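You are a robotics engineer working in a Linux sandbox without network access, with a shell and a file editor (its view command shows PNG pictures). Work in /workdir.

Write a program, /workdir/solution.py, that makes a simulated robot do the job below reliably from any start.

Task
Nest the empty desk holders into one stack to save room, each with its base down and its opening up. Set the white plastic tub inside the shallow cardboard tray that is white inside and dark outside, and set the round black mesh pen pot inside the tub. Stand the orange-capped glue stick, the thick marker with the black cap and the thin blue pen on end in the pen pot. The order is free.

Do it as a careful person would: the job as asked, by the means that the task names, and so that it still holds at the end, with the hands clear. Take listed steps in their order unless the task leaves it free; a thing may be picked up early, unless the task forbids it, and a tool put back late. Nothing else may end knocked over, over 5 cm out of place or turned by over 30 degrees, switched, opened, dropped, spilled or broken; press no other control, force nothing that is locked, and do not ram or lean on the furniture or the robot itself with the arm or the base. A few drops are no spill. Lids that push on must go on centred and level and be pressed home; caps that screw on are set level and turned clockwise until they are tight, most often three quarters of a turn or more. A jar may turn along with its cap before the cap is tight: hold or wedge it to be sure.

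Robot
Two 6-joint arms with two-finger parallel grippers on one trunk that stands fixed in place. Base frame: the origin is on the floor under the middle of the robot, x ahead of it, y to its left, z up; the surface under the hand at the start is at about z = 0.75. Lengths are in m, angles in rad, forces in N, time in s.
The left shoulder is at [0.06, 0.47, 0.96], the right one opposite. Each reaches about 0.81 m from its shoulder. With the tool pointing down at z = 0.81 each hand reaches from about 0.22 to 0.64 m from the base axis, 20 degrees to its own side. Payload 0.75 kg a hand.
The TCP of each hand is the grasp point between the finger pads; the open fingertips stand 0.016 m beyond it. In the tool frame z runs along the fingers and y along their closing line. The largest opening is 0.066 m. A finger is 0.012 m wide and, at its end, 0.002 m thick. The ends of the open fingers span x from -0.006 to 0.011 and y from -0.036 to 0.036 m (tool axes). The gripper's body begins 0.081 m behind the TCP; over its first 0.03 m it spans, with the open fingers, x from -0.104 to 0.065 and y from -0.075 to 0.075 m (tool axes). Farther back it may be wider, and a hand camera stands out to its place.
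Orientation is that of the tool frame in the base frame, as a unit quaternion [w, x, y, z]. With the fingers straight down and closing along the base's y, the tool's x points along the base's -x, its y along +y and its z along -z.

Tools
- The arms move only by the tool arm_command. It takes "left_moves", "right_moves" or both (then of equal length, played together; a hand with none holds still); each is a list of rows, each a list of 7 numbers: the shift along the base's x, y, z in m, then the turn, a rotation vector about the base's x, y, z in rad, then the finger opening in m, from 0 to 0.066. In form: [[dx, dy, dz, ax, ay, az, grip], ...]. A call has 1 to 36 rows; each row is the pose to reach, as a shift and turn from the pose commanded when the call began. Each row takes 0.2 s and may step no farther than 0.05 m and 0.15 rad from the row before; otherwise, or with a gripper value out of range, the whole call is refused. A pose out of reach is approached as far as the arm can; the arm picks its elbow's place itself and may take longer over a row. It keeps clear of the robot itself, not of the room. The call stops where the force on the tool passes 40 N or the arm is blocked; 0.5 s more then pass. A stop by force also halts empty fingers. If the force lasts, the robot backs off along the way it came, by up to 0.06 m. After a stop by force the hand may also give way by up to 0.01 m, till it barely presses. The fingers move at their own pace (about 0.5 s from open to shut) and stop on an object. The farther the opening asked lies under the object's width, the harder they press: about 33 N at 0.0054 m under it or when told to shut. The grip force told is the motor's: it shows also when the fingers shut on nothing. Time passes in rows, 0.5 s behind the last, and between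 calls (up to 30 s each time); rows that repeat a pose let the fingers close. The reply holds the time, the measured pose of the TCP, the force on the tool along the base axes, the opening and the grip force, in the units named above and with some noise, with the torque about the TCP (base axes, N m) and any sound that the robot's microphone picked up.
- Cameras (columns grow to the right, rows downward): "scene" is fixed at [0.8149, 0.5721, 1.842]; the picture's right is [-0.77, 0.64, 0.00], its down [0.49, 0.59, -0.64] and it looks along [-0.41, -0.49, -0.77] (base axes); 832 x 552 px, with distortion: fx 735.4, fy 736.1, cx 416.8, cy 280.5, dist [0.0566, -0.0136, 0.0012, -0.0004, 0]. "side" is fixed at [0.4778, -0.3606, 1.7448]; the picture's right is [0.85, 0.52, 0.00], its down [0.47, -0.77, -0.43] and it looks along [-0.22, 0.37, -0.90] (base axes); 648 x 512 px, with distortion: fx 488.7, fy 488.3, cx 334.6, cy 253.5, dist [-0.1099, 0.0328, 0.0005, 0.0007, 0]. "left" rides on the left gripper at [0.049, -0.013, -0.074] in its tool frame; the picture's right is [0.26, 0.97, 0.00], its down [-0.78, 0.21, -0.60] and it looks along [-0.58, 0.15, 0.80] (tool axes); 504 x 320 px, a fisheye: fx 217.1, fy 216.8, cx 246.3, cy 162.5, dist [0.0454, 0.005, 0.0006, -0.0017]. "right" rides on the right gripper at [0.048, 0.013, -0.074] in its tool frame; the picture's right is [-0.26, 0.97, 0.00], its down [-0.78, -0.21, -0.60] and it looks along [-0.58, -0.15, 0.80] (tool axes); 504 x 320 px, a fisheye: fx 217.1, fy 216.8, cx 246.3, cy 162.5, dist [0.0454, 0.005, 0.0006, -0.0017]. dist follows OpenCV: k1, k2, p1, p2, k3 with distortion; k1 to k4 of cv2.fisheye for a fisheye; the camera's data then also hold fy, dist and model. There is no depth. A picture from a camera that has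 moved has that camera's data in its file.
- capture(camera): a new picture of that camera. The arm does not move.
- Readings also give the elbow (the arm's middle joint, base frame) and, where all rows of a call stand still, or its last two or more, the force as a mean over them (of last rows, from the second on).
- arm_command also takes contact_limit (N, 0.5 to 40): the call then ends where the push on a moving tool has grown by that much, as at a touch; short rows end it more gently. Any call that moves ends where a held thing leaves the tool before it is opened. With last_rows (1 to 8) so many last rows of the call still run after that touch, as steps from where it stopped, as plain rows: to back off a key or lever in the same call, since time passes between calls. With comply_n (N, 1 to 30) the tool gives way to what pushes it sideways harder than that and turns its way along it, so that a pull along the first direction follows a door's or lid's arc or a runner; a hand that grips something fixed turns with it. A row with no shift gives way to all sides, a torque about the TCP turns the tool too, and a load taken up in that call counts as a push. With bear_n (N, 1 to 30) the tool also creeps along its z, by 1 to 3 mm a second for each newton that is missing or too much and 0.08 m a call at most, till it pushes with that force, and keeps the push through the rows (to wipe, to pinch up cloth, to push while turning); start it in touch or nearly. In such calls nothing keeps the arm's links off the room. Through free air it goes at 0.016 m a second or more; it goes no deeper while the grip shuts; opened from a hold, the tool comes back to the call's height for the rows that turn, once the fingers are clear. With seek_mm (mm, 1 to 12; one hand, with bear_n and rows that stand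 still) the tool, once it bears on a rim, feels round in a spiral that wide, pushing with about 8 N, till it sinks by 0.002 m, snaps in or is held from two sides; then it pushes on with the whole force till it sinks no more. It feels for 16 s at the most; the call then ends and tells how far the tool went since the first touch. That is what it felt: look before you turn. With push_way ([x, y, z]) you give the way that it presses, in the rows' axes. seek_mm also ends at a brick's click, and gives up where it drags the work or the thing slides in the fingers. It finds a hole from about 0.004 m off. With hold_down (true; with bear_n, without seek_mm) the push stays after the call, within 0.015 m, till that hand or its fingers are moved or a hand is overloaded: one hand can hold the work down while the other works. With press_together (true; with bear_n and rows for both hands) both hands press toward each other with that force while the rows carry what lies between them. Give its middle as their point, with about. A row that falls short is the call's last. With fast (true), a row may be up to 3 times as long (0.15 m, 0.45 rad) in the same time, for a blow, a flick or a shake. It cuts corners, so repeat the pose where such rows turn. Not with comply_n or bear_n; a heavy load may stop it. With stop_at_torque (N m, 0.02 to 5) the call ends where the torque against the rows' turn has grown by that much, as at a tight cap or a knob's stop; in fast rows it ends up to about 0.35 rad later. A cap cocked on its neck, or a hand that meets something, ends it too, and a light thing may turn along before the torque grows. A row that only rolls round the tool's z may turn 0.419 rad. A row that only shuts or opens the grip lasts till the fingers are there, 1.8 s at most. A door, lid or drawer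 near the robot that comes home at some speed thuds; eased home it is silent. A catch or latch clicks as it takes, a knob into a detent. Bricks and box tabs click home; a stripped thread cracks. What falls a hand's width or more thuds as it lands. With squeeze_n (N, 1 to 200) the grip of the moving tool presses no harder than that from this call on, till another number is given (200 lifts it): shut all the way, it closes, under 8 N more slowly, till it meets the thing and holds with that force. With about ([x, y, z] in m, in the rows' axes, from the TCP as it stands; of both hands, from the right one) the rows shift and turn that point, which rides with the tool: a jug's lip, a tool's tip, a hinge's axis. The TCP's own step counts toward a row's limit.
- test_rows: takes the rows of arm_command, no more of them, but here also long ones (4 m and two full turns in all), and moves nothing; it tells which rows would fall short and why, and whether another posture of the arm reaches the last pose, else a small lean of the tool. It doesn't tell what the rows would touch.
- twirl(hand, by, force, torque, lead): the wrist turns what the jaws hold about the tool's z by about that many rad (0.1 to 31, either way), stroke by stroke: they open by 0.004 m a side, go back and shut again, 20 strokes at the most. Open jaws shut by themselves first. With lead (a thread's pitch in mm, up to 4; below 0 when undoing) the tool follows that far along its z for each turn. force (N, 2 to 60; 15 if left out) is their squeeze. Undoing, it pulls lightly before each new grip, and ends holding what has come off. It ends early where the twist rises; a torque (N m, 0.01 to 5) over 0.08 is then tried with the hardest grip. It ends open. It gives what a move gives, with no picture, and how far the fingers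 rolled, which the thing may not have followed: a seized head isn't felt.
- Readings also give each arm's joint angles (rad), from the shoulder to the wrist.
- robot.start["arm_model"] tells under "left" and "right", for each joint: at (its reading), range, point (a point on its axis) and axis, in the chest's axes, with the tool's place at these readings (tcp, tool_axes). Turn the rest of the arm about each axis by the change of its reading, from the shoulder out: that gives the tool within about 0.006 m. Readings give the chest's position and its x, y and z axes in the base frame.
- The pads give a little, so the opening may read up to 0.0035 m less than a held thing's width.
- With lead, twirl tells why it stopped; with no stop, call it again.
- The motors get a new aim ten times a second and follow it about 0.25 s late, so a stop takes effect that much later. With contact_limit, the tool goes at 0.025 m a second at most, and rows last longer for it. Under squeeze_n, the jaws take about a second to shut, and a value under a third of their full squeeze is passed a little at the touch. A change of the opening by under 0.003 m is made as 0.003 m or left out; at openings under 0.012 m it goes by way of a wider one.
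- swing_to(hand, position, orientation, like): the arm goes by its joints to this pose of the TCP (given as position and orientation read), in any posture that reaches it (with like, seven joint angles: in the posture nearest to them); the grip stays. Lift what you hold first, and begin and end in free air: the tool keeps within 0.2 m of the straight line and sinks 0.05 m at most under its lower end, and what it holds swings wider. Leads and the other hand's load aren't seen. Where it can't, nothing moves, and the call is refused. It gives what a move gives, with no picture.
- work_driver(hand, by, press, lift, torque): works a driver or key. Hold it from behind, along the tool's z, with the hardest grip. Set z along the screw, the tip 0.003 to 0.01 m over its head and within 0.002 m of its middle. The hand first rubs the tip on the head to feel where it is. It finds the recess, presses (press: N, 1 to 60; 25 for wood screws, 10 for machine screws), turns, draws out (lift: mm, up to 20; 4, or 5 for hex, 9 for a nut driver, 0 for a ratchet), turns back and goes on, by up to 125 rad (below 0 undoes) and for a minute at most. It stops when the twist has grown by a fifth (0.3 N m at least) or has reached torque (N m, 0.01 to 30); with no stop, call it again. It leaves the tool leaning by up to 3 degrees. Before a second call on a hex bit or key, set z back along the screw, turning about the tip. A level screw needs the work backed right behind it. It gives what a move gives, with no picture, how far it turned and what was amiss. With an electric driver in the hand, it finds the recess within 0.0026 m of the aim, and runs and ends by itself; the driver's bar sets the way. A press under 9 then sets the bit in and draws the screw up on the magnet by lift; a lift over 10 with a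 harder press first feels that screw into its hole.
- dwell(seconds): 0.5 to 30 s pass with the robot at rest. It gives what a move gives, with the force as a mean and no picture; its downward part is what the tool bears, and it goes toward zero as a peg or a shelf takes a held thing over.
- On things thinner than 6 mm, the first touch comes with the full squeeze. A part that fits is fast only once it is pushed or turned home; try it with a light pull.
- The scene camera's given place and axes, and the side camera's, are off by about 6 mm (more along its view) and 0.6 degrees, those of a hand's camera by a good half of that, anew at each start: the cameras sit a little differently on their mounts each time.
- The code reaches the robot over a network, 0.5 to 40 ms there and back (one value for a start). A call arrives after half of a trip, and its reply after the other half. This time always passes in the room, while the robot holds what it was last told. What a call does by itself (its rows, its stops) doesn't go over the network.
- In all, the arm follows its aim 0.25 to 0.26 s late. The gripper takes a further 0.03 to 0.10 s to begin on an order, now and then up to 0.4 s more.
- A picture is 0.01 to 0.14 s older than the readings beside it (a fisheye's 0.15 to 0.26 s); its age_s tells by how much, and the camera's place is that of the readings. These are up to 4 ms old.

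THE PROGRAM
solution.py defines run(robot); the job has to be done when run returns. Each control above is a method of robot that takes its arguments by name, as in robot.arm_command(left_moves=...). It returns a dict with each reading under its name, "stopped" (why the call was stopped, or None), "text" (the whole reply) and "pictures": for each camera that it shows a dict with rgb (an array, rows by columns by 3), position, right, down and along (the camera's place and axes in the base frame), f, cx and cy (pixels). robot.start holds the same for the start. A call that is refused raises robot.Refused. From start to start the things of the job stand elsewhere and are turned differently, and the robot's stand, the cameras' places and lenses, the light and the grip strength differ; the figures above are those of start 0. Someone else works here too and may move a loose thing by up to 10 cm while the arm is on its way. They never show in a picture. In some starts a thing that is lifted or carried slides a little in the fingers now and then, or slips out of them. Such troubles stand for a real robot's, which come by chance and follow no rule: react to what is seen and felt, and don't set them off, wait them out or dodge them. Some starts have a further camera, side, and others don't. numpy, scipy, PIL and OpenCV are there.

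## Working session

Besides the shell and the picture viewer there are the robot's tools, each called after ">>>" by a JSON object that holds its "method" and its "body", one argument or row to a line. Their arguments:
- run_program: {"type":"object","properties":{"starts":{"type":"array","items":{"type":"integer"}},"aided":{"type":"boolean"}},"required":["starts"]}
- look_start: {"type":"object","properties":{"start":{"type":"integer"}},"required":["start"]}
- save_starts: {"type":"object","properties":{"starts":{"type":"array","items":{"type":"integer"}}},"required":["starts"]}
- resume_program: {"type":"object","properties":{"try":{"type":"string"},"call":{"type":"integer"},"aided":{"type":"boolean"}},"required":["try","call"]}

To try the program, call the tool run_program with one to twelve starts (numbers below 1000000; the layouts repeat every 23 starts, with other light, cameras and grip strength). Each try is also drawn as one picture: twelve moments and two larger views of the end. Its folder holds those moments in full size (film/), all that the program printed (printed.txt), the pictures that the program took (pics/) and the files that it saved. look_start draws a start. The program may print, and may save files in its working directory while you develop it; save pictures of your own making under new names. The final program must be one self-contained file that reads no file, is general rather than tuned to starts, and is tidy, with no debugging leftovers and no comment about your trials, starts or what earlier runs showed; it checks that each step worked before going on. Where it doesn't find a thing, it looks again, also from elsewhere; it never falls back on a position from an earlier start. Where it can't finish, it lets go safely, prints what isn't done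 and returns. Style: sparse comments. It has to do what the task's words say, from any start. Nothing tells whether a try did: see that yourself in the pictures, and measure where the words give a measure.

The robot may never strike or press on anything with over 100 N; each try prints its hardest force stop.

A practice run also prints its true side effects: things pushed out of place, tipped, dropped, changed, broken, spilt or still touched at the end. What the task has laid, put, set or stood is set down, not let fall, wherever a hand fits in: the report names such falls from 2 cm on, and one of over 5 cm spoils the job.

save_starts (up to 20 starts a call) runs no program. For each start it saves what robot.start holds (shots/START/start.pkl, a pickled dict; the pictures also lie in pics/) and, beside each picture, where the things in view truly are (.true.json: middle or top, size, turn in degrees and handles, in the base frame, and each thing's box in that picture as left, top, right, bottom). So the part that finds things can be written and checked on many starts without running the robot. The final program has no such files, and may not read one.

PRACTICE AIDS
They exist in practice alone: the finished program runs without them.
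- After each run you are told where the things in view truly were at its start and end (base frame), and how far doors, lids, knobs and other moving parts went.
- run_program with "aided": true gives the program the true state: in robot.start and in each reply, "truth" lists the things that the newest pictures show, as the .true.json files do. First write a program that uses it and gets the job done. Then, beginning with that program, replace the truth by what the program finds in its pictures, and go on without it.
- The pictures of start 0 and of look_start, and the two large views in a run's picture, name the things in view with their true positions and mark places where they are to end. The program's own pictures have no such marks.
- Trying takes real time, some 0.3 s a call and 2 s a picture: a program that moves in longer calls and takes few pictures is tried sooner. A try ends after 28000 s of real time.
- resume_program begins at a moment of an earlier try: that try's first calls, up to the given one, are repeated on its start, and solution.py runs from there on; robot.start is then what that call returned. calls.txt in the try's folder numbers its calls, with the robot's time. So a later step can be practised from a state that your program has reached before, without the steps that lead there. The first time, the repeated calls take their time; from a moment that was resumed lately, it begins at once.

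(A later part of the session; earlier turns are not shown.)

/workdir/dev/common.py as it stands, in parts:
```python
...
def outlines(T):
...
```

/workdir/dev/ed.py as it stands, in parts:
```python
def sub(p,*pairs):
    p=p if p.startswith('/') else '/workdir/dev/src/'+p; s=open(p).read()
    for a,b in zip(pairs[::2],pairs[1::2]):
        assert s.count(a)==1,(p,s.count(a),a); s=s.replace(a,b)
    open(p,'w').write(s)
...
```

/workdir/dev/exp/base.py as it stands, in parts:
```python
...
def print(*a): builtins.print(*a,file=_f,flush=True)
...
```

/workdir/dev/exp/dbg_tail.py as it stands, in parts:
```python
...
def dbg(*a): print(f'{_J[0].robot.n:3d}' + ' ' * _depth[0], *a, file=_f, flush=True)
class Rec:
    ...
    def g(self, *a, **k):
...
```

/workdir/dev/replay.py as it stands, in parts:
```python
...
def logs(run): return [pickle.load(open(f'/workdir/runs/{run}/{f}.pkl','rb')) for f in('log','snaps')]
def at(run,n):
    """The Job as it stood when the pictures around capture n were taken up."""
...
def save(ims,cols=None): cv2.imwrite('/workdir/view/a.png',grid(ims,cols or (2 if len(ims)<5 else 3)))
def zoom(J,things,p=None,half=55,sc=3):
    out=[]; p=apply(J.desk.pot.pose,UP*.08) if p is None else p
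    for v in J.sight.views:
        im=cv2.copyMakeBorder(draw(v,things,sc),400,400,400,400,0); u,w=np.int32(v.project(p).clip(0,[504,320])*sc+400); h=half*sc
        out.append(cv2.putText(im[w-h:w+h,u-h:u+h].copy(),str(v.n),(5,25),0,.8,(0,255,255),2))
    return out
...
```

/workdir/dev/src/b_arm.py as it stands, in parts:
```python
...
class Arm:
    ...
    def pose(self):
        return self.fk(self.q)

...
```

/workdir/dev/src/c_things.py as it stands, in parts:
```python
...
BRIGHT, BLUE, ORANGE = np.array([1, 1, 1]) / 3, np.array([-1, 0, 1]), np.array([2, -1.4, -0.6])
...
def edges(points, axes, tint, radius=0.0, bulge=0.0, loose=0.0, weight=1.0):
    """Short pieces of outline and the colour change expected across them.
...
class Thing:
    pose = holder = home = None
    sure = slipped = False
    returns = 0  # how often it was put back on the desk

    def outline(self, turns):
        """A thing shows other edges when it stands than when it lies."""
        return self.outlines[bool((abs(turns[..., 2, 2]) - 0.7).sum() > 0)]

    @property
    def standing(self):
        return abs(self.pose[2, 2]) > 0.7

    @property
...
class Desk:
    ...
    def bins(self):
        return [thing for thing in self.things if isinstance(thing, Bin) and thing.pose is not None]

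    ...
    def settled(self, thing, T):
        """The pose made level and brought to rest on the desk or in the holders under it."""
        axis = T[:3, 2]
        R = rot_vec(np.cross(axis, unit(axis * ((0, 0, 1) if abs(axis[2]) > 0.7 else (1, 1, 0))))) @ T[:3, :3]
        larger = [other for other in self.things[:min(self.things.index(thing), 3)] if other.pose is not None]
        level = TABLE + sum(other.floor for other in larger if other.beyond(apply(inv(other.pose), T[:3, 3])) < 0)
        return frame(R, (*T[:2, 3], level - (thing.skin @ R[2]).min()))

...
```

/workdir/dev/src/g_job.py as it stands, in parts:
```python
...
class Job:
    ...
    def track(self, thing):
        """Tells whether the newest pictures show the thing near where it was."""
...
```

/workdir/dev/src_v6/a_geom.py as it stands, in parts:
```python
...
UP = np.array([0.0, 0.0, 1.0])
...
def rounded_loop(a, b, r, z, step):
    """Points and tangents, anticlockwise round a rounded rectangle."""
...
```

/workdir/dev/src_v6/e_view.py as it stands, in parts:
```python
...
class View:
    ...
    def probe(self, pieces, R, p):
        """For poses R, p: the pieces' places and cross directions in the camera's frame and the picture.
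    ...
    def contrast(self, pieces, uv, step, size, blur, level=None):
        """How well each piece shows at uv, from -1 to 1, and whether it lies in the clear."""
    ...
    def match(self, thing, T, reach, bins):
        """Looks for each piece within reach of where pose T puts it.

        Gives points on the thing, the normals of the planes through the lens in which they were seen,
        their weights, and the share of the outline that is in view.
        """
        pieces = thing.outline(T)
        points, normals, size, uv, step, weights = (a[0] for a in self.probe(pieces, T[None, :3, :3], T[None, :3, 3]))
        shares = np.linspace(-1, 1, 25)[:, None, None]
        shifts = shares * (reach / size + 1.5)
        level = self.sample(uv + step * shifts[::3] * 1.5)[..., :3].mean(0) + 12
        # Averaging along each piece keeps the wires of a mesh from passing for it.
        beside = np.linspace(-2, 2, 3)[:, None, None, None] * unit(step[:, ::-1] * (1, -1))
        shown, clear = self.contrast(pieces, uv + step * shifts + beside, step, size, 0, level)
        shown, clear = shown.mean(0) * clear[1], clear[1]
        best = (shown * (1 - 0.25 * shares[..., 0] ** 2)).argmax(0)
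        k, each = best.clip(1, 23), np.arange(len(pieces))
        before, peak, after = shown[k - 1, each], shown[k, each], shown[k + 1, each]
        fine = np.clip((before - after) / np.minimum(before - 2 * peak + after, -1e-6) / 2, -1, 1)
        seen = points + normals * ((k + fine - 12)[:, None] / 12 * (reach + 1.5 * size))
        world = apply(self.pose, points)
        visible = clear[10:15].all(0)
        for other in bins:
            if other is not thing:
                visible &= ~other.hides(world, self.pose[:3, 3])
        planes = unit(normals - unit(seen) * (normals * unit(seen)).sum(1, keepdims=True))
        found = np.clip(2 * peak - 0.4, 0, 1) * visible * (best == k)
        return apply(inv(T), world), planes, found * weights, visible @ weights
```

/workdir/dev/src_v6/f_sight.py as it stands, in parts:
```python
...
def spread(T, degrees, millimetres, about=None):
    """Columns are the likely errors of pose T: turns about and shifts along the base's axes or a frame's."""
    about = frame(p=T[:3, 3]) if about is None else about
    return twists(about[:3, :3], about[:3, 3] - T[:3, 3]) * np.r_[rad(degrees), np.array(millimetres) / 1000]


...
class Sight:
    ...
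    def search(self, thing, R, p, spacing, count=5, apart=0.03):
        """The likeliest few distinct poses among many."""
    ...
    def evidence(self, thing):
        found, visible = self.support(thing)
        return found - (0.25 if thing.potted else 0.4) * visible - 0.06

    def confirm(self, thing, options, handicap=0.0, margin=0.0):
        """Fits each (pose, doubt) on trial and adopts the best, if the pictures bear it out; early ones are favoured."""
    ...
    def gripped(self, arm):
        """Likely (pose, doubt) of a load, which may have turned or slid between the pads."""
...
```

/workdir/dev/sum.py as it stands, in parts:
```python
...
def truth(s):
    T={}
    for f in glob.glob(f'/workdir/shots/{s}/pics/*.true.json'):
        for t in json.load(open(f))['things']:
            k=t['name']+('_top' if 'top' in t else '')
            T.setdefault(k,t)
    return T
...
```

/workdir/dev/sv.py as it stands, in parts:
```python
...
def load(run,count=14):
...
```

```bash
cd /workdir/dev; cat replay.py; grep -n "out of reach" -B3 ../runs/022_start128/dbg.txt | head -12 | cut -c1-140
```

```text
"""replay.py RUN : feeds the logged replies to the current source (commands are ignored)."""
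import sys,os,pickle,glob
os.environ.setdefault('DBG','/tmp/replay.txt'); os.environ.setdefault('SNAP','/tmp/snaps.pkl')
for f in sorted(glob.glob('/workdir/dev/src/*.py'))+['/workdir/dev/exp/dbg_tail.py']: exec(compile(open(f).read(),f,'exec'))
from common import grid
class End(BaseException): pass
class Fake:
    class Refused(Exception): pass
    def __init__(s,run,stop=None): s.L=pickle.load(open(f'/workdir/runs/{run}/log.pkl','rb')); s.start=s.L[0][2]; s.k=0; s.stop=stop
    def __getattr__(s,name):
        def call(**kw):
            s.k+=1
            if s.k>=len(s.L) or s.stop and s.k>s.stop: raise End('end')
            n,k0,r=s.L[s.k]
            if n!=name or set(k0)!=set(kw) or kw.get('camera')!=k0.get('camera'): raise End(f'diverged at {s.k}')
            return r
        return call
def replay(name,stop=None):
    try: run(Fake(name,stop))
    except End as e: dbg(e)
    return _J[0]
def draw(view,things,sc=2,poses=None):
    im=(255*(view.image[:,:,2::-1].clip(0,255)/255)**.75*(.55+.45*view.image[:,:,3:])).astype(np.uint8); im=cv2.resize(im,None,fx=sc,fy=sc,interpolation=cv2.INTER_CUBIC)
    for i,th in enumerate(things):
        T=th.pose if poses is None else poses[i]
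        if T is None: continue
        P,n,size,uv,step,_=(a[0] for a in view.probe(th.outline(T),T[None,:3,:3],T[None,:3,3])); r=th.outline(T)['radius'][:,None]/size*(th.outline(T)['radius'][:,None]>.003)
        for u,v in (np.vstack([uv-step*r,uv+step*r])+.5)*sc-.5:
            if abs(u)<5000 and abs(v)<5000: cv2.circle(im,(int(round(u)),int(round(v))),1,(0,0,255),-1)
    return im
class Rb: n=0
@functools.lru_cache(2)
def logs(run): return [pickle.load(open(f'/workdir/runs/{run}/{f}.pkl','rb')) for f in('log','snaps')]
def at(run,n):
    """The Job as it stood when the pictures around capture n were taken up."""
    L,S=logs(run); s=next(s for s in S if max(s['shots'])>=n); rb=Rb(); rb.start=L[0][2]; rb.truth={}; rb.n=max(s['shots']); J=_J[0]=Job(rb); views=[]
    for k in range(rb.n+1):
        for t in L[k][2].get('truth') or []:
            if 'top' not in t: rb.truth[t['name']]=dict(t,n=k)
    for a,(o,m,l,h,op) in zip(J.arms,s['arms']): a.offset,a.mount,a.hold,a.opening,a.load=o,m,h,op,l and J.desk.things[l]
    for k in s['shots']:
        for a in J.arms: a.note(L[k][2])
        c=L[k][1]['camera']; views.append(View(L[k][2]['pictures'][c],J.arms[c=='right'])); views[-1].n=k
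    for t,(T,u) in zip(J.desk.things,s['things']): t.pose,t.sure=T,u
    J.desk.clutter=s['clutter']; J.sight.posterior=s['post'].copy(); _begin(J.sight,views); J.picture=lambda arm:next(v for v in views if v.arm is arm)
    return J
def sheet(J,sc=1.5): return [cv2.putText(draw(v,J.desk.things,sc),str(v.n),(5,25),0,.8,(0,255,255),2) for v in J.sight.views]
def save(ims,cols=None): cv2.imwrite('/workdir/view/a.png',grid(ims,cols or (2 if len(ims)<5 else 3)))
def zoom(J,things,p=None,half=55,sc=3):
    out=[]; p=apply(J.desk.pot.pose,UP*.08) if p is None else p
    for v in J.sight.views:
        im=cv2.copyMakeBorder(draw(v,things,sc),400,400,400,400,0); u,w=np.int32(v.project(p).clip(0,[504,320])*sc+400); h=half*sc
        out.append(cv2.putText(im[w-h:w+h,u-h:u+h].copy(),str(v.n),(5,25),0,.8,(0,255,255),2))
    return out
st=_st; JJ=_J; JM=_mid; JD=_desc
if __name__=='__main__':
    if len(sys.argv)==2: replay(sys.argv[1])
    else:
        ims=[]
        for n in sys.argv[2:]:
            J=at(sys.argv[1],int(n)); arm=next((a for a in J.arms if a.load),None)
            if arm and len(J.sight.views)==2: J.inspect(arm)
            ims+=sheet(J)
        save(ims)
248-271   fetch === glue stick
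249-271    best_grasp None 
250-271    best_grasp None 
251:271    TROUBLE fetch the glue stick is out of reach
252-271   fetch === glue stick
253-271    best_grasp None 
254-271    best_grasp None 
255:271    TROUBLE fetch the glue stick is out of reach
256-271   fetch === glue stick
257-271    best_grasp None 
258-271    best_grasp None 
259:271    TROUBLE fetch the glue stick is out of reach
```

```bash
cd /workdir/dev; cat > /tmp/v.py <<'EOF'
import sys; sys.path.insert(0,'/workdir/dev')
from replay import *
ims=[]
for n in (113,124,135,122):
    J=at('022_start128',n); g=J.desk.glue
    ims+=zoom(J,[g],g.pose[:3,3]+.02*UP,half=50,sc=4)[:3]
save(ims,3)
EOF
python3 /tmp/v.py
```

```text
(no output)
```

View /workdir/view/a.png

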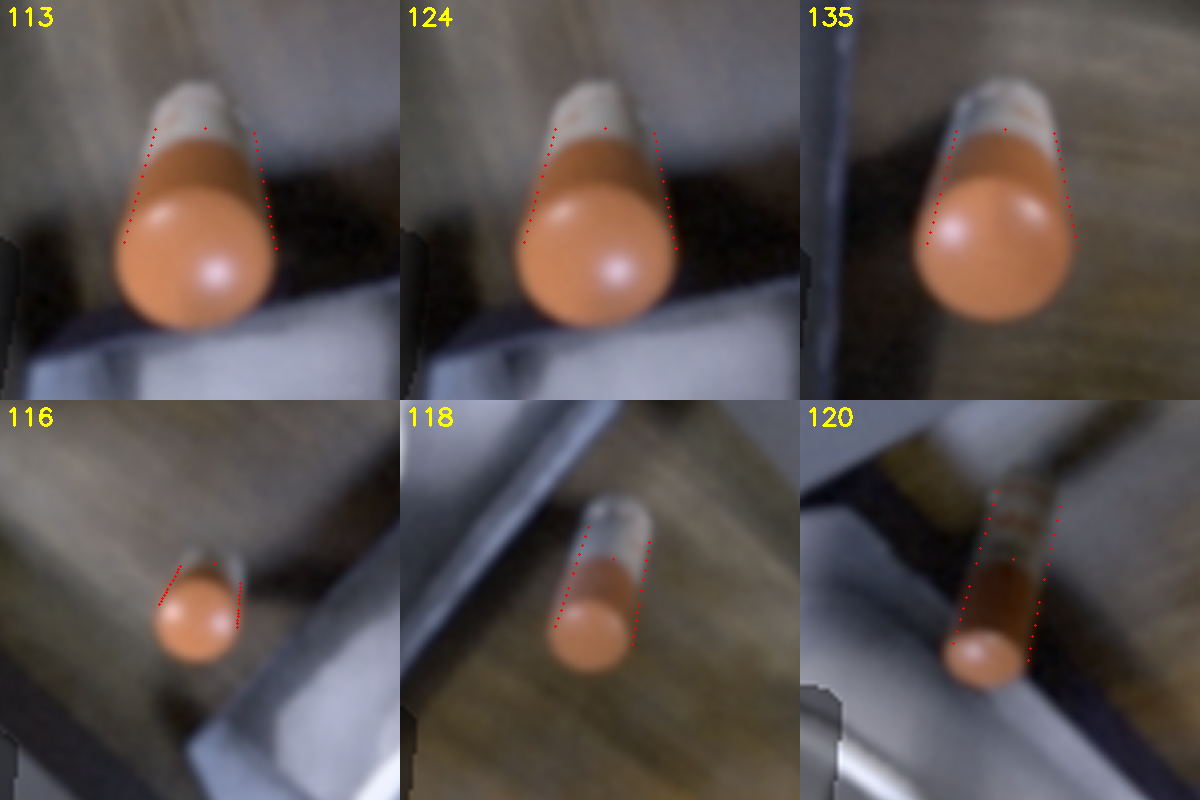

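```bash
cd /workdir/dev; cat > /tmp/v.py <<'EOF'
import sys; sys.path.insert(0,'/workdir/dev')
from replay import *
L,S=logs('022_start137')
for k in list(range(159,168))+list(range(181,190)):
    n,kw,r=L[k]
    if n=='arm_command': print(k,(np.array(kw['left_moves'][-1][:3])*1e3).round(1),(np.array(r['left_position'])*1e3).round(1),r['left_ft_force'],r['left_grip_width'],np.degrees(r['left_joint angles'])[[0,1,3,4,5,6]].round(1))
J=at('022_start128',113); g=J.desk.glue; v=J.sight.views[0]; T=g.pose; pieces=g.outline(T)
P,n,size,uv,step,w=(a[0] for a in v.probe(pieces,T[None,:3,:3],T[None,:3,3]))
np.set_printoptions(precision=2)
for blur in (0,.0015,.0025):
    sh,cl=v.contrast(pieces,uv+step*np.linspace(-5,5,21)[:,None,None],step,size,blur); print(sh.max(0))
print(w,size.ravel()*1e3)
EOF
python3 /tmp/v.py
```

```text
159 [ 1.  -2.3 -7.6] [491.9 141.1 807.8] [-8.7, 8.7, 6.7] 0.0392 [ 42.9  34.1  99.2 -48.5  20.7  91.8]
160 [ 0.8 -1.6 -8.7] [493.  139.9 799.4] [-9.2, 9.3, 7.2] 0.0392 [ 42.9  35.4  98.7 -50.2  20.2  93.8]
161 [ -0.2  -1.8 -12. ] [492.4 137.3 787.2] [-8.1, 9.4, 6.9] 0.0392 [ 43.2  37.2  98.4 -53.7  19.2  97.8]
162 [ 0.5 -1.  -3.5] [493.5 137.5 784.6] [-7.8, 8.0, 7.2] 0.0392 [ 43.2  37.7  98.  -54.1  19.4  98.2]
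163 [-0.7 -1.5 -6.9] [494.7 134.5 779.8] [-3.6, 2.5, 5.5] 0.0392 [ 43.3  38.6  97.9 -58.2  18.5 102.5]
164 [ 3.4 -0.2 10.6] [494.2 134.5 779.6] [-0.6, 0.7, -1.7] 0.0392 [ 43.3  38.5  97.9 -57.6  18.5 102.1]
165 [0. 0. 0.] [496.4 131.1 786.1] [3.6, -2.5, 1.0] 0.0022 [ 43.5  38.1  97.8 -59.6  18.5 104.1]
166 [0. 0. 0.] [495.2 131.7 785.2] [-4.4, 3.5, 1.9] 0.0392 [ 43.5  38.   97.8 -58.4  18.6 102.8]
167 [ 0.9 13.8 84. ] [495.8 144.8 853.4] [10.3, -10.3, -7.7] 0.0392 [ 42.1  28.3  99.6 -41.5  22.6  83.7]
181 [ 2.1 -4.9 -6.1] [499.1 136.9 811.3] [-10.0, 6.7, 5.5] 0.04 [36.6 34.4 94.7  4.7 21.  41.2]
182 [ 1.2 -2.9 -8.7] [500.7 135.  803.1] [-10.2, 9.1, 5.3] 0.04 [36.6 35.7 94.3  4.9 19.8 41.1]
183 [ -0.5  -3.7 -12.2] [499.8 131.6 791.2] [-10.5, 8.7, 5.7] 0.04 [37.2 37.4 93.8  2.9 18.7 43.9]
184 [ 0.5 -2.1 -3.8] [501.1 129.6 786.9] [-9.9, 9.2, 6.1] 0.04 [37.3 38.2 93.4  2.9 18.3 43.7]
185 [ 0.1 -2.2 -4.3] [501.1 127.4 782.5] [-10.4, 8.6, 6.6] 0.04 [37.5 39.  93.1  3.4 17.6 43.6]
186 [ 0.4 -1.6 -4.5] [501.7 125.8 779.6] [-9.8, 6.4, 7.2] 0.04 [37.6 39.5 92.9  3.4 17.1 43.6]
187 [ 1.5  0.1 11.1] [502.  126.1 779.8] [4.4, -0.9, -1.2] 0.04 [37.6 39.5 92.9  2.3 17.1 44.7]
188 [0. 0. 0.] [501.8 125.7 779.9] [4.1, -3.4, -0.6] 0.0163 [37.6 39.5 92.9  2.8 17.1 44.5]
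189 [ 1.7 -2.9 55.8] [500.9 125.2 820.6] [1.9, -0.2, -10.5] 0.0166 [37.6 34.4 92.8  3.2 22.  43.8]
[0.89 0.63 0.7  0.63 0.49 0.42 0.41 0.07 0.11 0.12 0.17 0.26 0.18]
[0.92 0.72 0.78 0.73 0.59 0.52 0.61 0.09 0.12 0.11 0.18 0.27 0.23]
[0.95 0.8  0.82 0.8  0.78 0.76 0.79 0.26 0.16 0.1  0.2  0.29 0.34]
[0.11 0.06 0.06 0.06 0.07 0.07 0.08 0.02 0.02 0.03 0.03 0.03 0.03] [0.81 0.78 0.76 0.74 0.71 0.69 0.66 1.03 0.99 0.96 0.92 0.88 0.84]
```

```bash
cd /workdir; cat > dev/margins.py <<'EOF'
import glob,re,collections,sys
import numpy as np
D=collections.defaultdict(list)
for f in sorted(glob.glob('/workdir/runs/*/dbg.txt')):
    if int(f.split('/')[3][:3])<int(sys.argv[1]): continue
    ph=None
    for l in open(f):
        if 'fetch ===' in l: ph='near'
        elif 'review ===' in l or ' find ' in l: ph='round'
        elif ' advance ' in l and ph=='near': ph='held'
        m=re.search(r'(\d+) +(track|inspect) (True|False) (.*?) @.*sup ([\d.]+)/([\d.]+)',l)
        if m:
            a,b=float(m[5]),float(m[6]); k=.25 if ph=='round' and m[4] in('glue stick','marker','blue pen') else .4
            D[ph,m[2],m[4]].append((a-k*b-.06 if m[3]=='True' else -1,f.split('/')[3][4:].replace('start','')+':'+m[1]))
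for k in sorted(D):
    v=sorted(D[k]); t=[x for x in v if x[0]>-1]; e=np.array([x[0] for x in t])
    print(*k,len(v),'fail',len(v)-len(t),'pct',np.percentile(e,[1,5,25,50]).round(2),[x[1] for x in t[:3]])
EOF
python3 dev/margins.py 14
```

```text
held inspect blue pen 125 fail 0 pct [0.38 0.51 0.61 0.68] ['124:220', '116:234', '96:265']
held inspect glue stick 119 fail 9 pct [0.03 0.09 0.24 0.32] ['105:136', '86:114', '81:115']
held inspect marker 118 fail 0 pct [0.15 0.18 0.3  0.42] ['85:153', '80:154', '80:149']
held inspect pen pot 181 fail 0 pct [0.13 0.17 0.23 0.28] ['128:85', '81:75', '116:98']
held inspect white tub 172 fail 0 pct [0.35 0.38 0.44 0.48] ['104:59', '81:58', '130:57']
held track blue pen 14 fail 0 pct [-0.11 -0.05  0.01  0.12] ['85:209', '83:222', '84:222']
held track cardboard tray 185 fail 0 pct [0.04 0.06 0.09 0.12] ['121:48', '109:48', '123:48']
held track glue stick 13 fail 0 pct [0.4  0.45 0.56 0.61] ['80:130', '85:128', '110:128']
held track marker 13 fail 2 pct [-0.1  -0.07 -0.    0.05] ['90:166', '81:167', '88:200']
held track pen pot 415 fail 1 pct [0.17 0.37 0.64 0.71] ['105:124', '105:128', '105:132']
held track white tub 207 fail 0 pct [0.24 0.26 0.32 0.39] ['99:98', '95:96', '125:132']
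near track blue pen 168 fail 3 pct [0.11 0.14 0.28 0.32] ['119:142', '122:199', '75:142']
near track glue stick 127 fail 9 pct [0.02 0.08 0.21 0.3 ] ['129:122', '106:110', '119:142']
near track marker 155 fail 3 pct [0.26 0.34 0.41 0.46] ['105:161', '103:156', '121:173']
near track pen pot 141 fail 2 pct [0.05 0.09 0.15 0.19] ['101:70', '125:108', '113:138']
near track white tub 120 fail 1 pct [0.03 0.04 0.05 0.06] ['89:36', '121:34', '122:34']
round inspect blue pen 4 fail 0 pct [0.57 0.58 0.64 0.76] ['110:281', '110:286', '88:299']
round inspect glue stick 2 fail 0 pct [0.87 0.87 0.89 0.9 ] ['83:126', '83:121']
round inspect marker 2 fail 0 pct [0.58 0.58 0.6  0.63] ['75:193', '75:198']
round inspect pen pot 3 fail 0 pct [0.23 0.24 0.25 0.26] ['84:91', '84:88', '84:102']
round inspect white tub 3 fail 0 pct [0.49 0.49 0.5  0.5 ] ['88:69', '88:56', '88:59']
round track blue pen 68 fail 1 pct [-0.24  0.03  0.27  0.5 ] ['99:247', '112:240', '106:244']
round track cardboard tray 334 fail 0 pct [0.18 0.56 0.76 0.83] ['88:56', '88:59', '88:69']
round track glue stick 152 fail 0 pct [0.29 0.7  1.   1.26] ['83:108', '83:110', '108:282']
round track marker 110 fail 3 pct [0.18 0.28 0.79 0.97] ['80:266', '81:216', '110:311']
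round track pen pot 279 fail 0 pct [0.22 0.38 0.94 1.23] ['117:43', '134:211', '84:77']
round track white tub 331 fail 0 pct [0.38 0.67 1.6  1.77] ['88:47', '88:45', '113:136']
```

```bash
cd /workdir/dev; rm -rf src_v6; cp -r src src_v6; cat > /tmp/mk.py <<'EOF'
import sys,re; sys.path.insert(0,'/workdir/dev')
from replay import *
out=[]
runs=['022_start128','022_start129','017_start105','017_start106','020_start119','015_start86','014_start81','015_start83','022_start133','020_start114','020_start122','016_start99','017_start110','022_start137']
for r in runs:
    r=[os.path.basename(p) for p in glob.glob('/workdir/runs/*_'+r[4:]) if int(os.path.basename(p)[:3])in(14,15,16,17,20,22)][0]
    ph=None; got=collections={}
    for l in open(f'/workdir/runs/{r}/dbg.txt'):
        if 'fetch ===' in l: ph='near'
        elif 'review ===' in l or ' find ' in l: ph='round'
        elif ' advance ' in l and ph=='near': ph='held'
        m=re.search(r'(\d+) +(track|inspect) (True|False) glue stick @',l)
        if m and (m[2]=='inspect')==(ph=='held') and got.get(ph,0)<(3 if ph!='held' else 2):
            got[ph]=got.get(ph,0)+1; out.append((r,int(m[1]),ph,m[3]))
pickle.dump(out,open('/workdir/dev/glue_cases.pkl','wb')); print(len(out))
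EOF
python3 /tmp/mk.py; cat > gluet.py <<'EOF'
import sys,re; sys.path.insert(0,'/workdir/dev')
from replay import *
cases=pickle.load(open('/workdir/dev/glue_cases.pkl','rb')); half=int(sys.argv[1]); runs=sorted({c[0] for c in cases})[half::2]
VAR=[None,(.0123,.0475,.6),(.0118,.048,.6),(.0127,.047,.6)]
res=[]
for r,n,ph,ok in cases:
    if r not in runs: continue
    row=[]
    for var in VAR:
        J=at(r,n); g=J.desk.glue
        if var:
            g.outlines=g.outlines[0],np.r_[g.outlines[0],edges(*rounded_loop(var[0],var[0],var[0],var[1],.006),2.5*ORANGE,weight=var[2])]
        if ph=='held':
            arm=next(a for a in J.arms if a.load); J.track(J.desk.pot); g.pose=arm.pose@arm.hold; s=J.sight.confirm(g,J.sight.gripped(arm)[:2],handicap=.08)
        elif ph=='near': s=J.sight.confirm(g,[(J.desk.settled(g,g.pose),spread(g.pose,(.7,.7,5),(10,10,1)))])
        else: J.sight.confirm(J.desk.pot,[(J.desk.pot.pose,spread(g.pose,(.7,.7,5),(10,10,1)))]); s=J.sight.confirm(g,[(g.pose,spread(g.pose,(3,3,1),(3,3,1.5)))])
        t=J.robot.truth.get('glue stick'); tp=J.robot.truth.get('pen pot')
        e=(g.pose[:3,3]-JM(J.desk.pot,J.desk.pot.pose)-np.array(t['centre'])+tp['centre']) if t and tp and ph!='near' else np.full(3,np.nan)
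        row.append((s,J.sight.evidence(g),e,np.degrees(np.arccos(abs(g.pose[2,2])))-(t.get('tilt',0) if t else np.nan),g.pose[:3,3]))
    res.append((r,n,ph,row))
pickle.dump(res,open(f'/tmp/glue{half}.pkl','wb'))
EOF
cat > gluer.py <<'EOF'
import pickle,numpy as np
R=pickle.load(open('/tmp/glue0.pkl','rb'))+pickle.load(open('/tmp/glue1.pkl','rb'))
for ph in('near','held','round'):
    C=[r for r in R if r[2]==ph]
    for k in range(len(C[0][3])):
        e=np.array([c[3][k][1] for c in C]); er=np.array([c[3][k][2] for c in C])*1e3; tl=np.array([c[3][k][3] for c in C]); d=np.array([c[3][k][4]-c[3][0][4] for c in C])*1e3
        print(ph,k,len(C),'fail',[c[0][9:]+':'+str(c[1]) for c in C if not c[3][k][0]],np.percentile(e,[10,25,50]).round(2),'rms',np.sqrt(np.nanmean(er**2,0)).round(1) if ph!='near' else '',np.sqrt(np.nanmean(tl**2)).round(1),'diff',np.abs(d).max(0).round(1))
EOF
export OMP_NUM_THREADS=1 OPENBLAS_NUM_THREADS=1; (DBG=/tmp/r1.txt timeout 560 python3 gluet.py 1 &  timeout 560 python3 gluet.py 0; wait); python3 gluer.py
```

```text
85Traceback (most recent call last):
  File "/workdir/dev/gluet.py", line 10, in <module>
    J=at(r,n); g=J.desk.glue
  File "/workdir/dev/replay.py", line 36, in at
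    L,S=logs(run); s=next(s for s in S if max(s['shots'])>=n); rb=Rb(); rb.start=L[0][2]; rb.truth={}; rb.n=max(s['shots']); J=_J[0]=Job(rb); views=[]
        ~~~~^^^^^
  File "/workdir/dev/replay.py", line 33, in logs
    def logs(run): return [pickle.load(open(f'/workdir/runs/{run}/{f}.pkl','rb')) for f in('log','snaps')]
                                       ~~~~^^^^^^^^^^^^^^^^^^^^^^^^^^^^^^^^^^^^^
FileNotFoundError: [Errno 2] No such file or directory: '/workdir/runs/015_start110/log.pkl'
Traceback (most recent call last):
  File "/workdir/dev/gluer.py", line 2, in <module>
    R=pickle.load(open('/tmp/glue0.pkl','rb'))+pickle.load(open('/tmp/glue1.pkl','rb'))
                  ~~~~^^^^^^^^^^^^^^^^^^^^^^^
FileNotFoundError: [Errno 2] No such file or directory: '/tmp/glue0.pkl'
```

```bash
cd /workdir/dev; ls ../runs/015_start110; df -h /workdir | tail -1; sed -i 's/    if r not in runs: continue/    if r not in runs or not os.path.exists(f"\/workdir\/runs\/{r}\/log.pkl"): continue/' gluet.py; export OMP_NUM_THREADS=1 OPENBLAS_NUM_THREADS=1; time timeout 560 python3 gluet.py 0;  python3 gluer.py
```

```text
calls.txt
dbg.txt
film.png
printed.txt
snaps.pkl
solution.py
/dev/vda        252G  5.8G   76G   8% /
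near 0 28 fail ['128:113', '128:124', '128:135', '119:142', '129:110', '83:96'] [-0.04  0.06  0.23] rms  0.3 diff [0. 0. 0.]
near 1 28 fail ['128:113', '128:124', '119:142', '129:110', '83:96'] [0.   0.03 0.24] rms  0.3 diff [1.2 0.9 0.6]
near 2 28 fail ['128:113', '128:124', '119:142', '129:110', '83:96'] [-0.    0.03  0.23] rms  0.3 diff [3.  0.7 0.5]
near 3 28 fail ['128:113', '128:124', '119:142', '83:96'] [0.01 0.05 0.25] rms  0.3 diff [1.3 1.1 0.6]
held 0 21 fail ['105:120', '105:124'] [0.03 0.11 0.27] rms [ 1.2  8.1 31.4] 2.0 diff [0. 0. 0.]
held 1 21 fail ['86:114'] [0.02 0.07 0.17] rms [ 1.6  8.6 31.3] 4.8 diff [1.9 7.4 2.2]
held 2 21 fail ['86:114'] [0.02 0.05 0.15] rms [ 1.5  8.7 31.3] 5.0 diff [1.7 6.9 1.4]
held 3 21 fail ['86:114'] [0.02 0.06 0.13] rms [ 1.3  8.3 31.4] 2.9 diff [1.7 4.7 2.7]
round 0 31 fail [] [0.76 0.96 1.26] rms [0.6 1.2 2.7] 1.1 diff [0. 0. 0.]
round 1 31 fail [] [1.09 1.24 1.51] rms [0.6 1.3 1.5] 1.7 diff [0.7 0.4 2.3]
round 2 31 fail [] [1.09 1.25 1.51] rms [0.6 1.2 1.5] 1.7 diff [0.7 0.4 2.3]
round 3 31 fail [] [1.1  1.24 1.53] rms [0.6 1.3 1.4] 1.6 diff [0.7 0.4 2.3]
real	0m28.267s
user	0m28.418s
sys	0m0.523s
```

```bash
cd /workdir/dev; cat > /tmp/v.py <<'EOF'
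import sys; sys.path.insert(0,'/workdir/dev')
from replay import *
np.set_printoptions(precision=1); ims=[]
for r,n in (('022_start128',113),('020_start119',142),('022_start129',110),('022_start129',122),('014_start83',96),('017_start105',120),('015_start86',114)):
    r=os.path.basename(glob.glob('/workdir/runs/0[12]?'+r[3:])[-1]) if '119' not in r else r
    J=at(r,n); g=J.desk.glue
    g.outlines=g.outlines[0],np.r_[g.outlines[0],edges(*rounded_loop(.0125,.0125,.0125,.0475,.006),2.5*ORANGE,weight=.6)]
    ims+=zoom(J,[g],g.pose[:3,3]+.02*UP,half=50,sc=3)
    for v in J.sight.views:
        w=v.probe(g.outline(g.pose),g.pose[None,:3,:3],g.pose[None,:3,3])[-1][0]; m=v.match(g,g.pose,.002,J.desk.bins()); print(n,''.join(str(min(int(x*10),9)) for x in m[2]/w),round(m[2].sum(),2),round(m[3],2))
save(ims,4)
EOF
python3 /tmp/v.py
```

```text
113 93210010000006500997699997 0.33 0.77
142 93113489998778999999999937 0.47 0.61
110 99844100000419999030633799 0.51 1.0
122 97643009800109999802062569 0.52 1.0
96 98633100000557999020655687 0.49 1.0
120 90000000130009990009700000 0.25 0.34
120 00000000000000000000000000 0.0 0.0
120 00000000000000000000000000 0.0 0.0
114 91000000900020000060000079 0.23 0.5
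114 93200003500000000000000000 0.19 0.47
114 96700000000000000000000000 0.2 0.47
```

View /workdir/view/a.png

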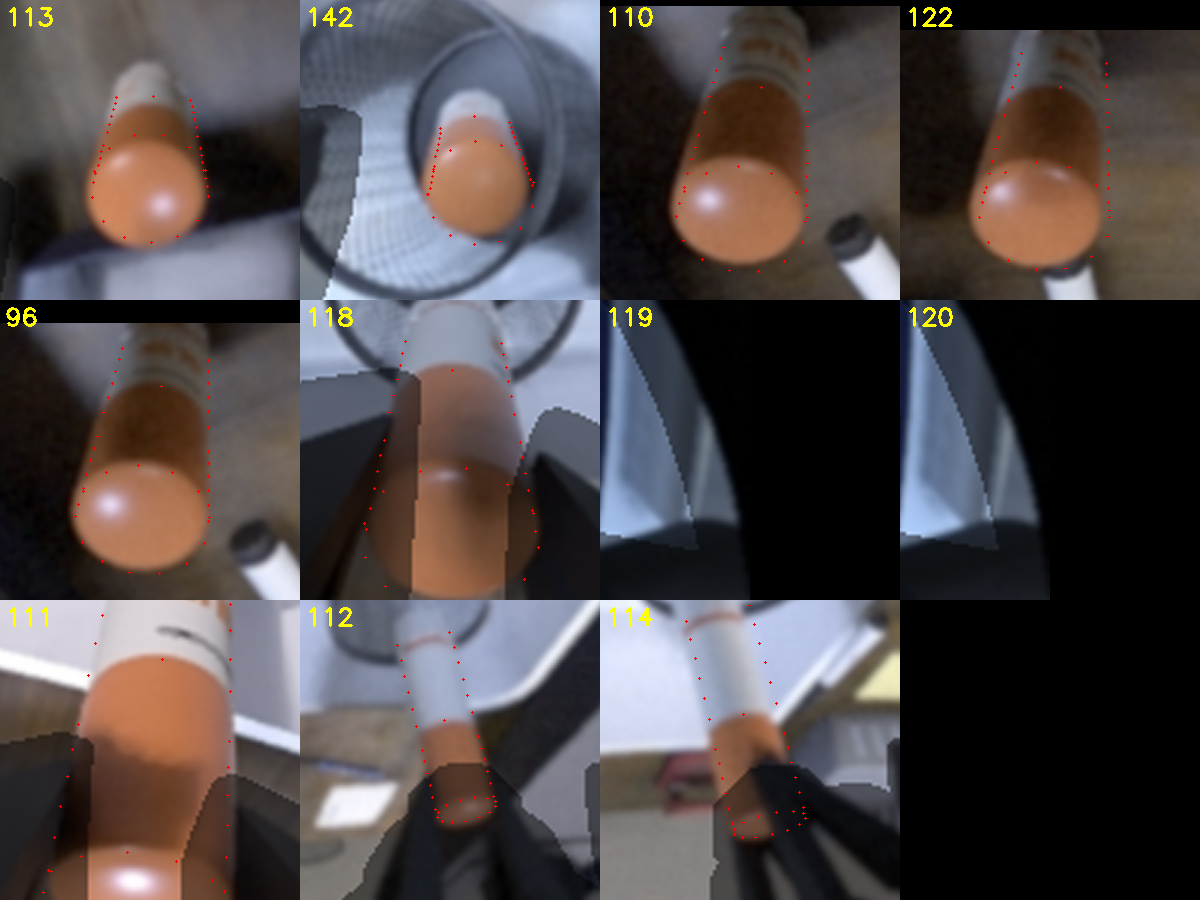

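```bash
cd /workdir/dev; cat > /tmp/e3.py <<'EOF'
import sys; sys.path.insert(0,'/workdir/dev')
from ed import *
sub('e_view.py','uv + step * shifts + beside, step, size, 0, level)','uv + step * shifts + beside, step, size, thing.sheen, level)')
sub('c_things.py','''    returns = 0  # how often it was put back on the desk
''','''    returns = 0  # how often it was put back on the desk
    sheen = 0.0  # width of the pale seam along its outline
''')
EOF
python3 /tmp/e3.py; python3 - <<'EOF'
s=open('/workdir/dev/gluet.py').read()
s=s.replace("VAR=[None,(.0123,.0475,.6),(.0118,.048,.6),(.0127,.047,.6)]","VAR=[None,(.0125,.0475,0,.002),(.0125,.0475,0,.003),(.0125,.0475,.5,.002),(.0125,.0475,.5,.003),(.0125,.0475,.5,.004)]")
s=s.replace("        if var:\n","        if var:\n            g.sheen=var[3]\n")
open('/workdir/dev/gluet.py','w').write(s)
EOF
export OMP_NUM_THREADS=1 OPENBLAS_NUM_THREADS=1; (DBG=/tmp/r1.txt timeout 560 python3 gluet.py 1 &  timeout 560 python3 gluet.py 0; wait); python3 gluer.py
```

```text
near 0 28 fail ['128:113', '128:124', '128:135', '119:142', '129:110', '83:96'] [-0.04  0.06  0.23] rms  0.3 diff [0. 0. 0.]
near 1 28 fail ['128:113', '128:124', '128:135', '119:142'] [0.02 0.12 0.28] rms  0.3 diff [0.8 1.5 0.2]
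near 2 28 fail ['128:113', '128:124', '128:135', '119:142'] [0.04 0.18 0.28] rms  0.4 diff [2.1 1.9 0.2]
near 3 28 fail ['119:142'] [0.11 0.19 0.29] rms  0.3 diff [2.8 1.2 0.7]
near 4 28 fail ['119:142'] [0.12 0.19 0.3 ] rms  0.4 diff [1.8 1.1 0.6]
near 5 28 fail ['119:142'] [0.12 0.18 0.3 ] rms  0.5 diff [2.3 1.5 0.5]
held 0 21 fail ['105:120', '105:124'] [0.03 0.11 0.27] rms [ 1.2  8.1 31.4] 2.0 diff [0. 0. 0.]
held 1 21 fail ['105:124'] [0.15 0.21 0.36] rms [ 1.4  8.1 31.3] 1.9 diff [0.9 2.6 1. ]
held 2 21 fail ['105:124'] [0.18 0.32 0.45] rms [ 1.4  8.1 31.2] 1.7 diff [1.3 1.8 1.2]
held 3 21 fail [] [0.08 0.14 0.27] rms [ 1.5  8.4 31.5] 5.1 diff [1.3 6.5 1.9]
held 4 21 fail [] [0.13 0.22 0.31] rms [ 1.5  8.  31.5] 3.9 diff [2.4 4.4 2.3]
held 5 21 fail ['105:124'] [0.19 0.26 0.37] rms [ 1.8  8.2 31.4] 3.4 diff [2.8 4.6 2.8]
round 0 31 fail [] [0.76 0.96 1.26] rms [0.6 1.2 2.7] 1.1 diff [0. 0. 0.]
round 1 31 fail [] [0.81 1.02 1.31] rms [0.5 1.1 2.6] 1.2 diff [0.4 0.6 0.8]
round 2 31 fail [] [0.92 1.16 1.42] rms [0.7 1.2 2.7] 1.4 diff [0.6 1.6 0.6]
round 3 31 fail [] [1.11 1.26 1.53] rms [0.6 1.1 1.4] 2.0 diff [1.  1.  2.3]
round 4 31 fail [] [1.24 1.38 1.63] rms [0.6 1.1 1.5] 2.1 diff [0.9 1.7 2.2]
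round 5 31 fail [] [1.27 1.55 1.69] rms [0.6 1.1 1.6] 2.3 diff [0.8 1.8 2.1]
```

```bash
cd /workdir/dev; python3 - <<'EOF'
import re
s=open('/workdir/dev/gluet.py').read()
s=re.sub(r"VAR=.*","VAR=[None,(.0125,.0475,0,.003,.0085),(.0125,.0485,.5,.003,.0085),(.012,.0485,.5,.003,.0085),(.012,.0485,.4,.0025,.0075),(.012,.0495,.4,.003,.0085)]",s,1)
s=s.replace("g.sheen=var[3]\n","g.sheen=var[3]; g.outlines[0]['point'][0,2]=var[4]\n")
open('/workdir/dev/gluet.py','w').write(s)
s=open('/workdir/dev/gluer.py').read()
s=s.replace("if ph!='near' else ''","if ph!='near' else '',np.nanmedian(er,0).round(1) if ph!='near' else ''")
open('/workdir/dev/gluer.py','w').write(s)
EOF
export OMP_NUM_THREADS=1 OPENBLAS_NUM_THREADS=1; (DBG=/tmp/r1.txt timeout 560 python3 gluet.py 1 &  timeout 560 python3 gluet.py 0; wait); python3 gluer.py
```

```text
near 0 28 fail ['128:113', '128:124', '128:135', '119:142', '129:110', '83:96'] [-0.04  0.06  0.23] rms   0.3 diff [0. 0. 0.]
near 1 28 fail ['128:124', '128:135', '119:142'] [0.04 0.17 0.29] rms   0.4 diff [2.1 2.2 0.2]
near 2 28 fail ['119:142'] [0.11 0.24 0.3 ] rms   0.4 diff [2.3 1.3 0.6]
near 3 28 fail ['119:142'] [0.07 0.18 0.3 ] rms   0.4 diff [1.8 1.1 0.6]
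near 4 28 fail ['119:142'] [0.09 0.17 0.3 ] rms   0.4 diff [2.1 1.6 0.7]
near 5 28 fail ['119:142'] [0.11 0.19 0.3 ] rms   0.4 diff [2.1 1.1 0.6]
held 0 21 fail ['105:120', '105:124'] [0.03 0.11 0.27] rms [ 1.2  8.1 31.4] [-0.7  1.4  0.7] 2.0 diff [0. 0. 0.]
held 1 21 fail ['105:124'] [0.15 0.26 0.41] rms [ 1.5  8.1 31.9] [-0.8  1.5  2.7] 1.8 diff [1.1 2.8 3.3]
held 2 21 fail [] [0.11 0.2  0.32] rms [ 1.4  8.2 31.9] [-0.9  1.4  2.5] 3.7 diff [1.6 4.9 3.9]
held 3 21 fail [] [0.12 0.22 0.36] rms [ 1.6  8.3 31.9] [-1.1  1.6  2.6] 5.7 diff [1.8 6.6 3.1]
held 4 21 fail [] [0.13 0.19 0.3 ] rms [ 1.3  8.2 32. ] [-0.5  1.3  3.4] 5.7 diff [0.9 6.  4.3]
held 5 21 fail [] [0.14 0.24 0.36] rms [ 1.5  8.3 31.7] [-1.   1.8  2.9] 5.1 diff [1.4 6.2 3.2]
round 0 31 fail [] [0.76 0.96 1.26] rms [0.6 1.2 2.7] [-0.2  0.4  2.1] 1.1 diff [0. 0. 0.]
round 1 31 fail [] [0.95 1.17 1.43] rms [0.6 1.3 3. ] [0.2 0.5 2.6] 1.7 diff [0.6 1.1 1.1]
round 2 31 fail [] [1.22 1.37 1.61] rms [0.7 1.2 1.3] [0.2 0.5 0.7] 2.6 diff [1.4 1.4 2.7]
round 3 31 fail [] [1.2  1.34 1.59] rms [0.7 1.3 1.4] [0.2 0.5 1. ] 2.3 diff [1.4 1.8 2.5]
round 4 31 fail [] [1.09 1.27 1.52] rms [0.8 1.3 1.6] [0.3 0.6 1.1] 2.4 diff [1.5 1.2 2.3]
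round 5 31 fail [] [1.1  1.3  1.52] rms [0.8 1.2 1.3] [0.2 0.6 0.8] 2.4 diff [1.5 1.8 2.6]<stdin>:3: DeprecationWarning: 'count' is passed as positional argument
```

```bash
cd /workdir/dev; python3 - <<'EOF'
import re
s=open('/workdir/dev/gluet.py').read()
s=re.sub(r"VAR=.*","VAR=[None,(.0125,.0475,0,.003,.011),(.0123,.0485,.5,.003,.011),(.0123,.0485,.35,.003,.011)]",s,count=1)
open('/workdir/dev/gluet.py','w').write(s)
EOF
export OMP_NUM_THREADS=1 OPENBLAS_NUM_THREADS=1; (DBG=/tmp/r1.txt timeout 560 python3 gluet.py 1 &  timeout 560 python3 gluet.py 0; wait); python3 gluer.py | grep near; python3 - <<'EOF'
import pickle,numpy as np
R=pickle.load(open('/tmp/glue0.pkl','rb'))+pickle.load(open('/tmp/glue1.pkl','rb'))
for r,n,ph,row in R:
    t=np.array([x[3] for x in row])
    if ph!='near' and np.abs(t).max()>3: print(r,n,ph,t.round(1),[x[0] for x in row])
EOF
```

```text
near 0 28 fail ['128:113', '128:124', '128:135', '119:142', '129:110', '83:96'] [-0.04  0.06  0.23] rms   0.3 diff [0. 0. 0.]
near 1 28 fail ['128:113', '128:124', '128:135', '119:142'] [0.04 0.18 0.28] rms   0.4 diff [2.1 1.9 0.2]
near 2 28 fail ['119:142'] [0.12 0.18 0.3 ] rms   0.4 diff [1.8 1.1 0.6]
near 3 28 fail ['119:142'] [0.1  0.17 0.29] rms   0.4 diff [1.8 1.7 0.6]
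014_start81 110 held [2.2 3.5 0.3 0.2] [True, True, True, True]
014_start81 115 held [-0.6  0.6  3.   2.6] [True, True, True, True]
016_start99 130 held [3.8 1.6 2.5 2.7] [True, True, True, True]
016_start99 198 round [1.3 2.2 3.2 3. ] [True, True, True, True]
016_start99 247 round [2.2 2.7 3.1 3.1] [True, True, True, True]
015_start86 109 held [ 0.5  1.7  5.2 -0.3] [True, True, True, True]
015_start86 114 held [-0.4 -1.5  6.8  6.3] [True, True, True, True]
014_start83 110 round [0.8 2.  4.1 3.5] [True, True, True, True]
020_start114 124 held [0.2 3.  9.3 7.8] [True, True, True, True]
020_start114 129 held [1.4 0.6 5.1 3.8] [True, True, True, True]
020_start122 123 held [5.9 1.3 8.3 5.7] [True, True, True, True]
```

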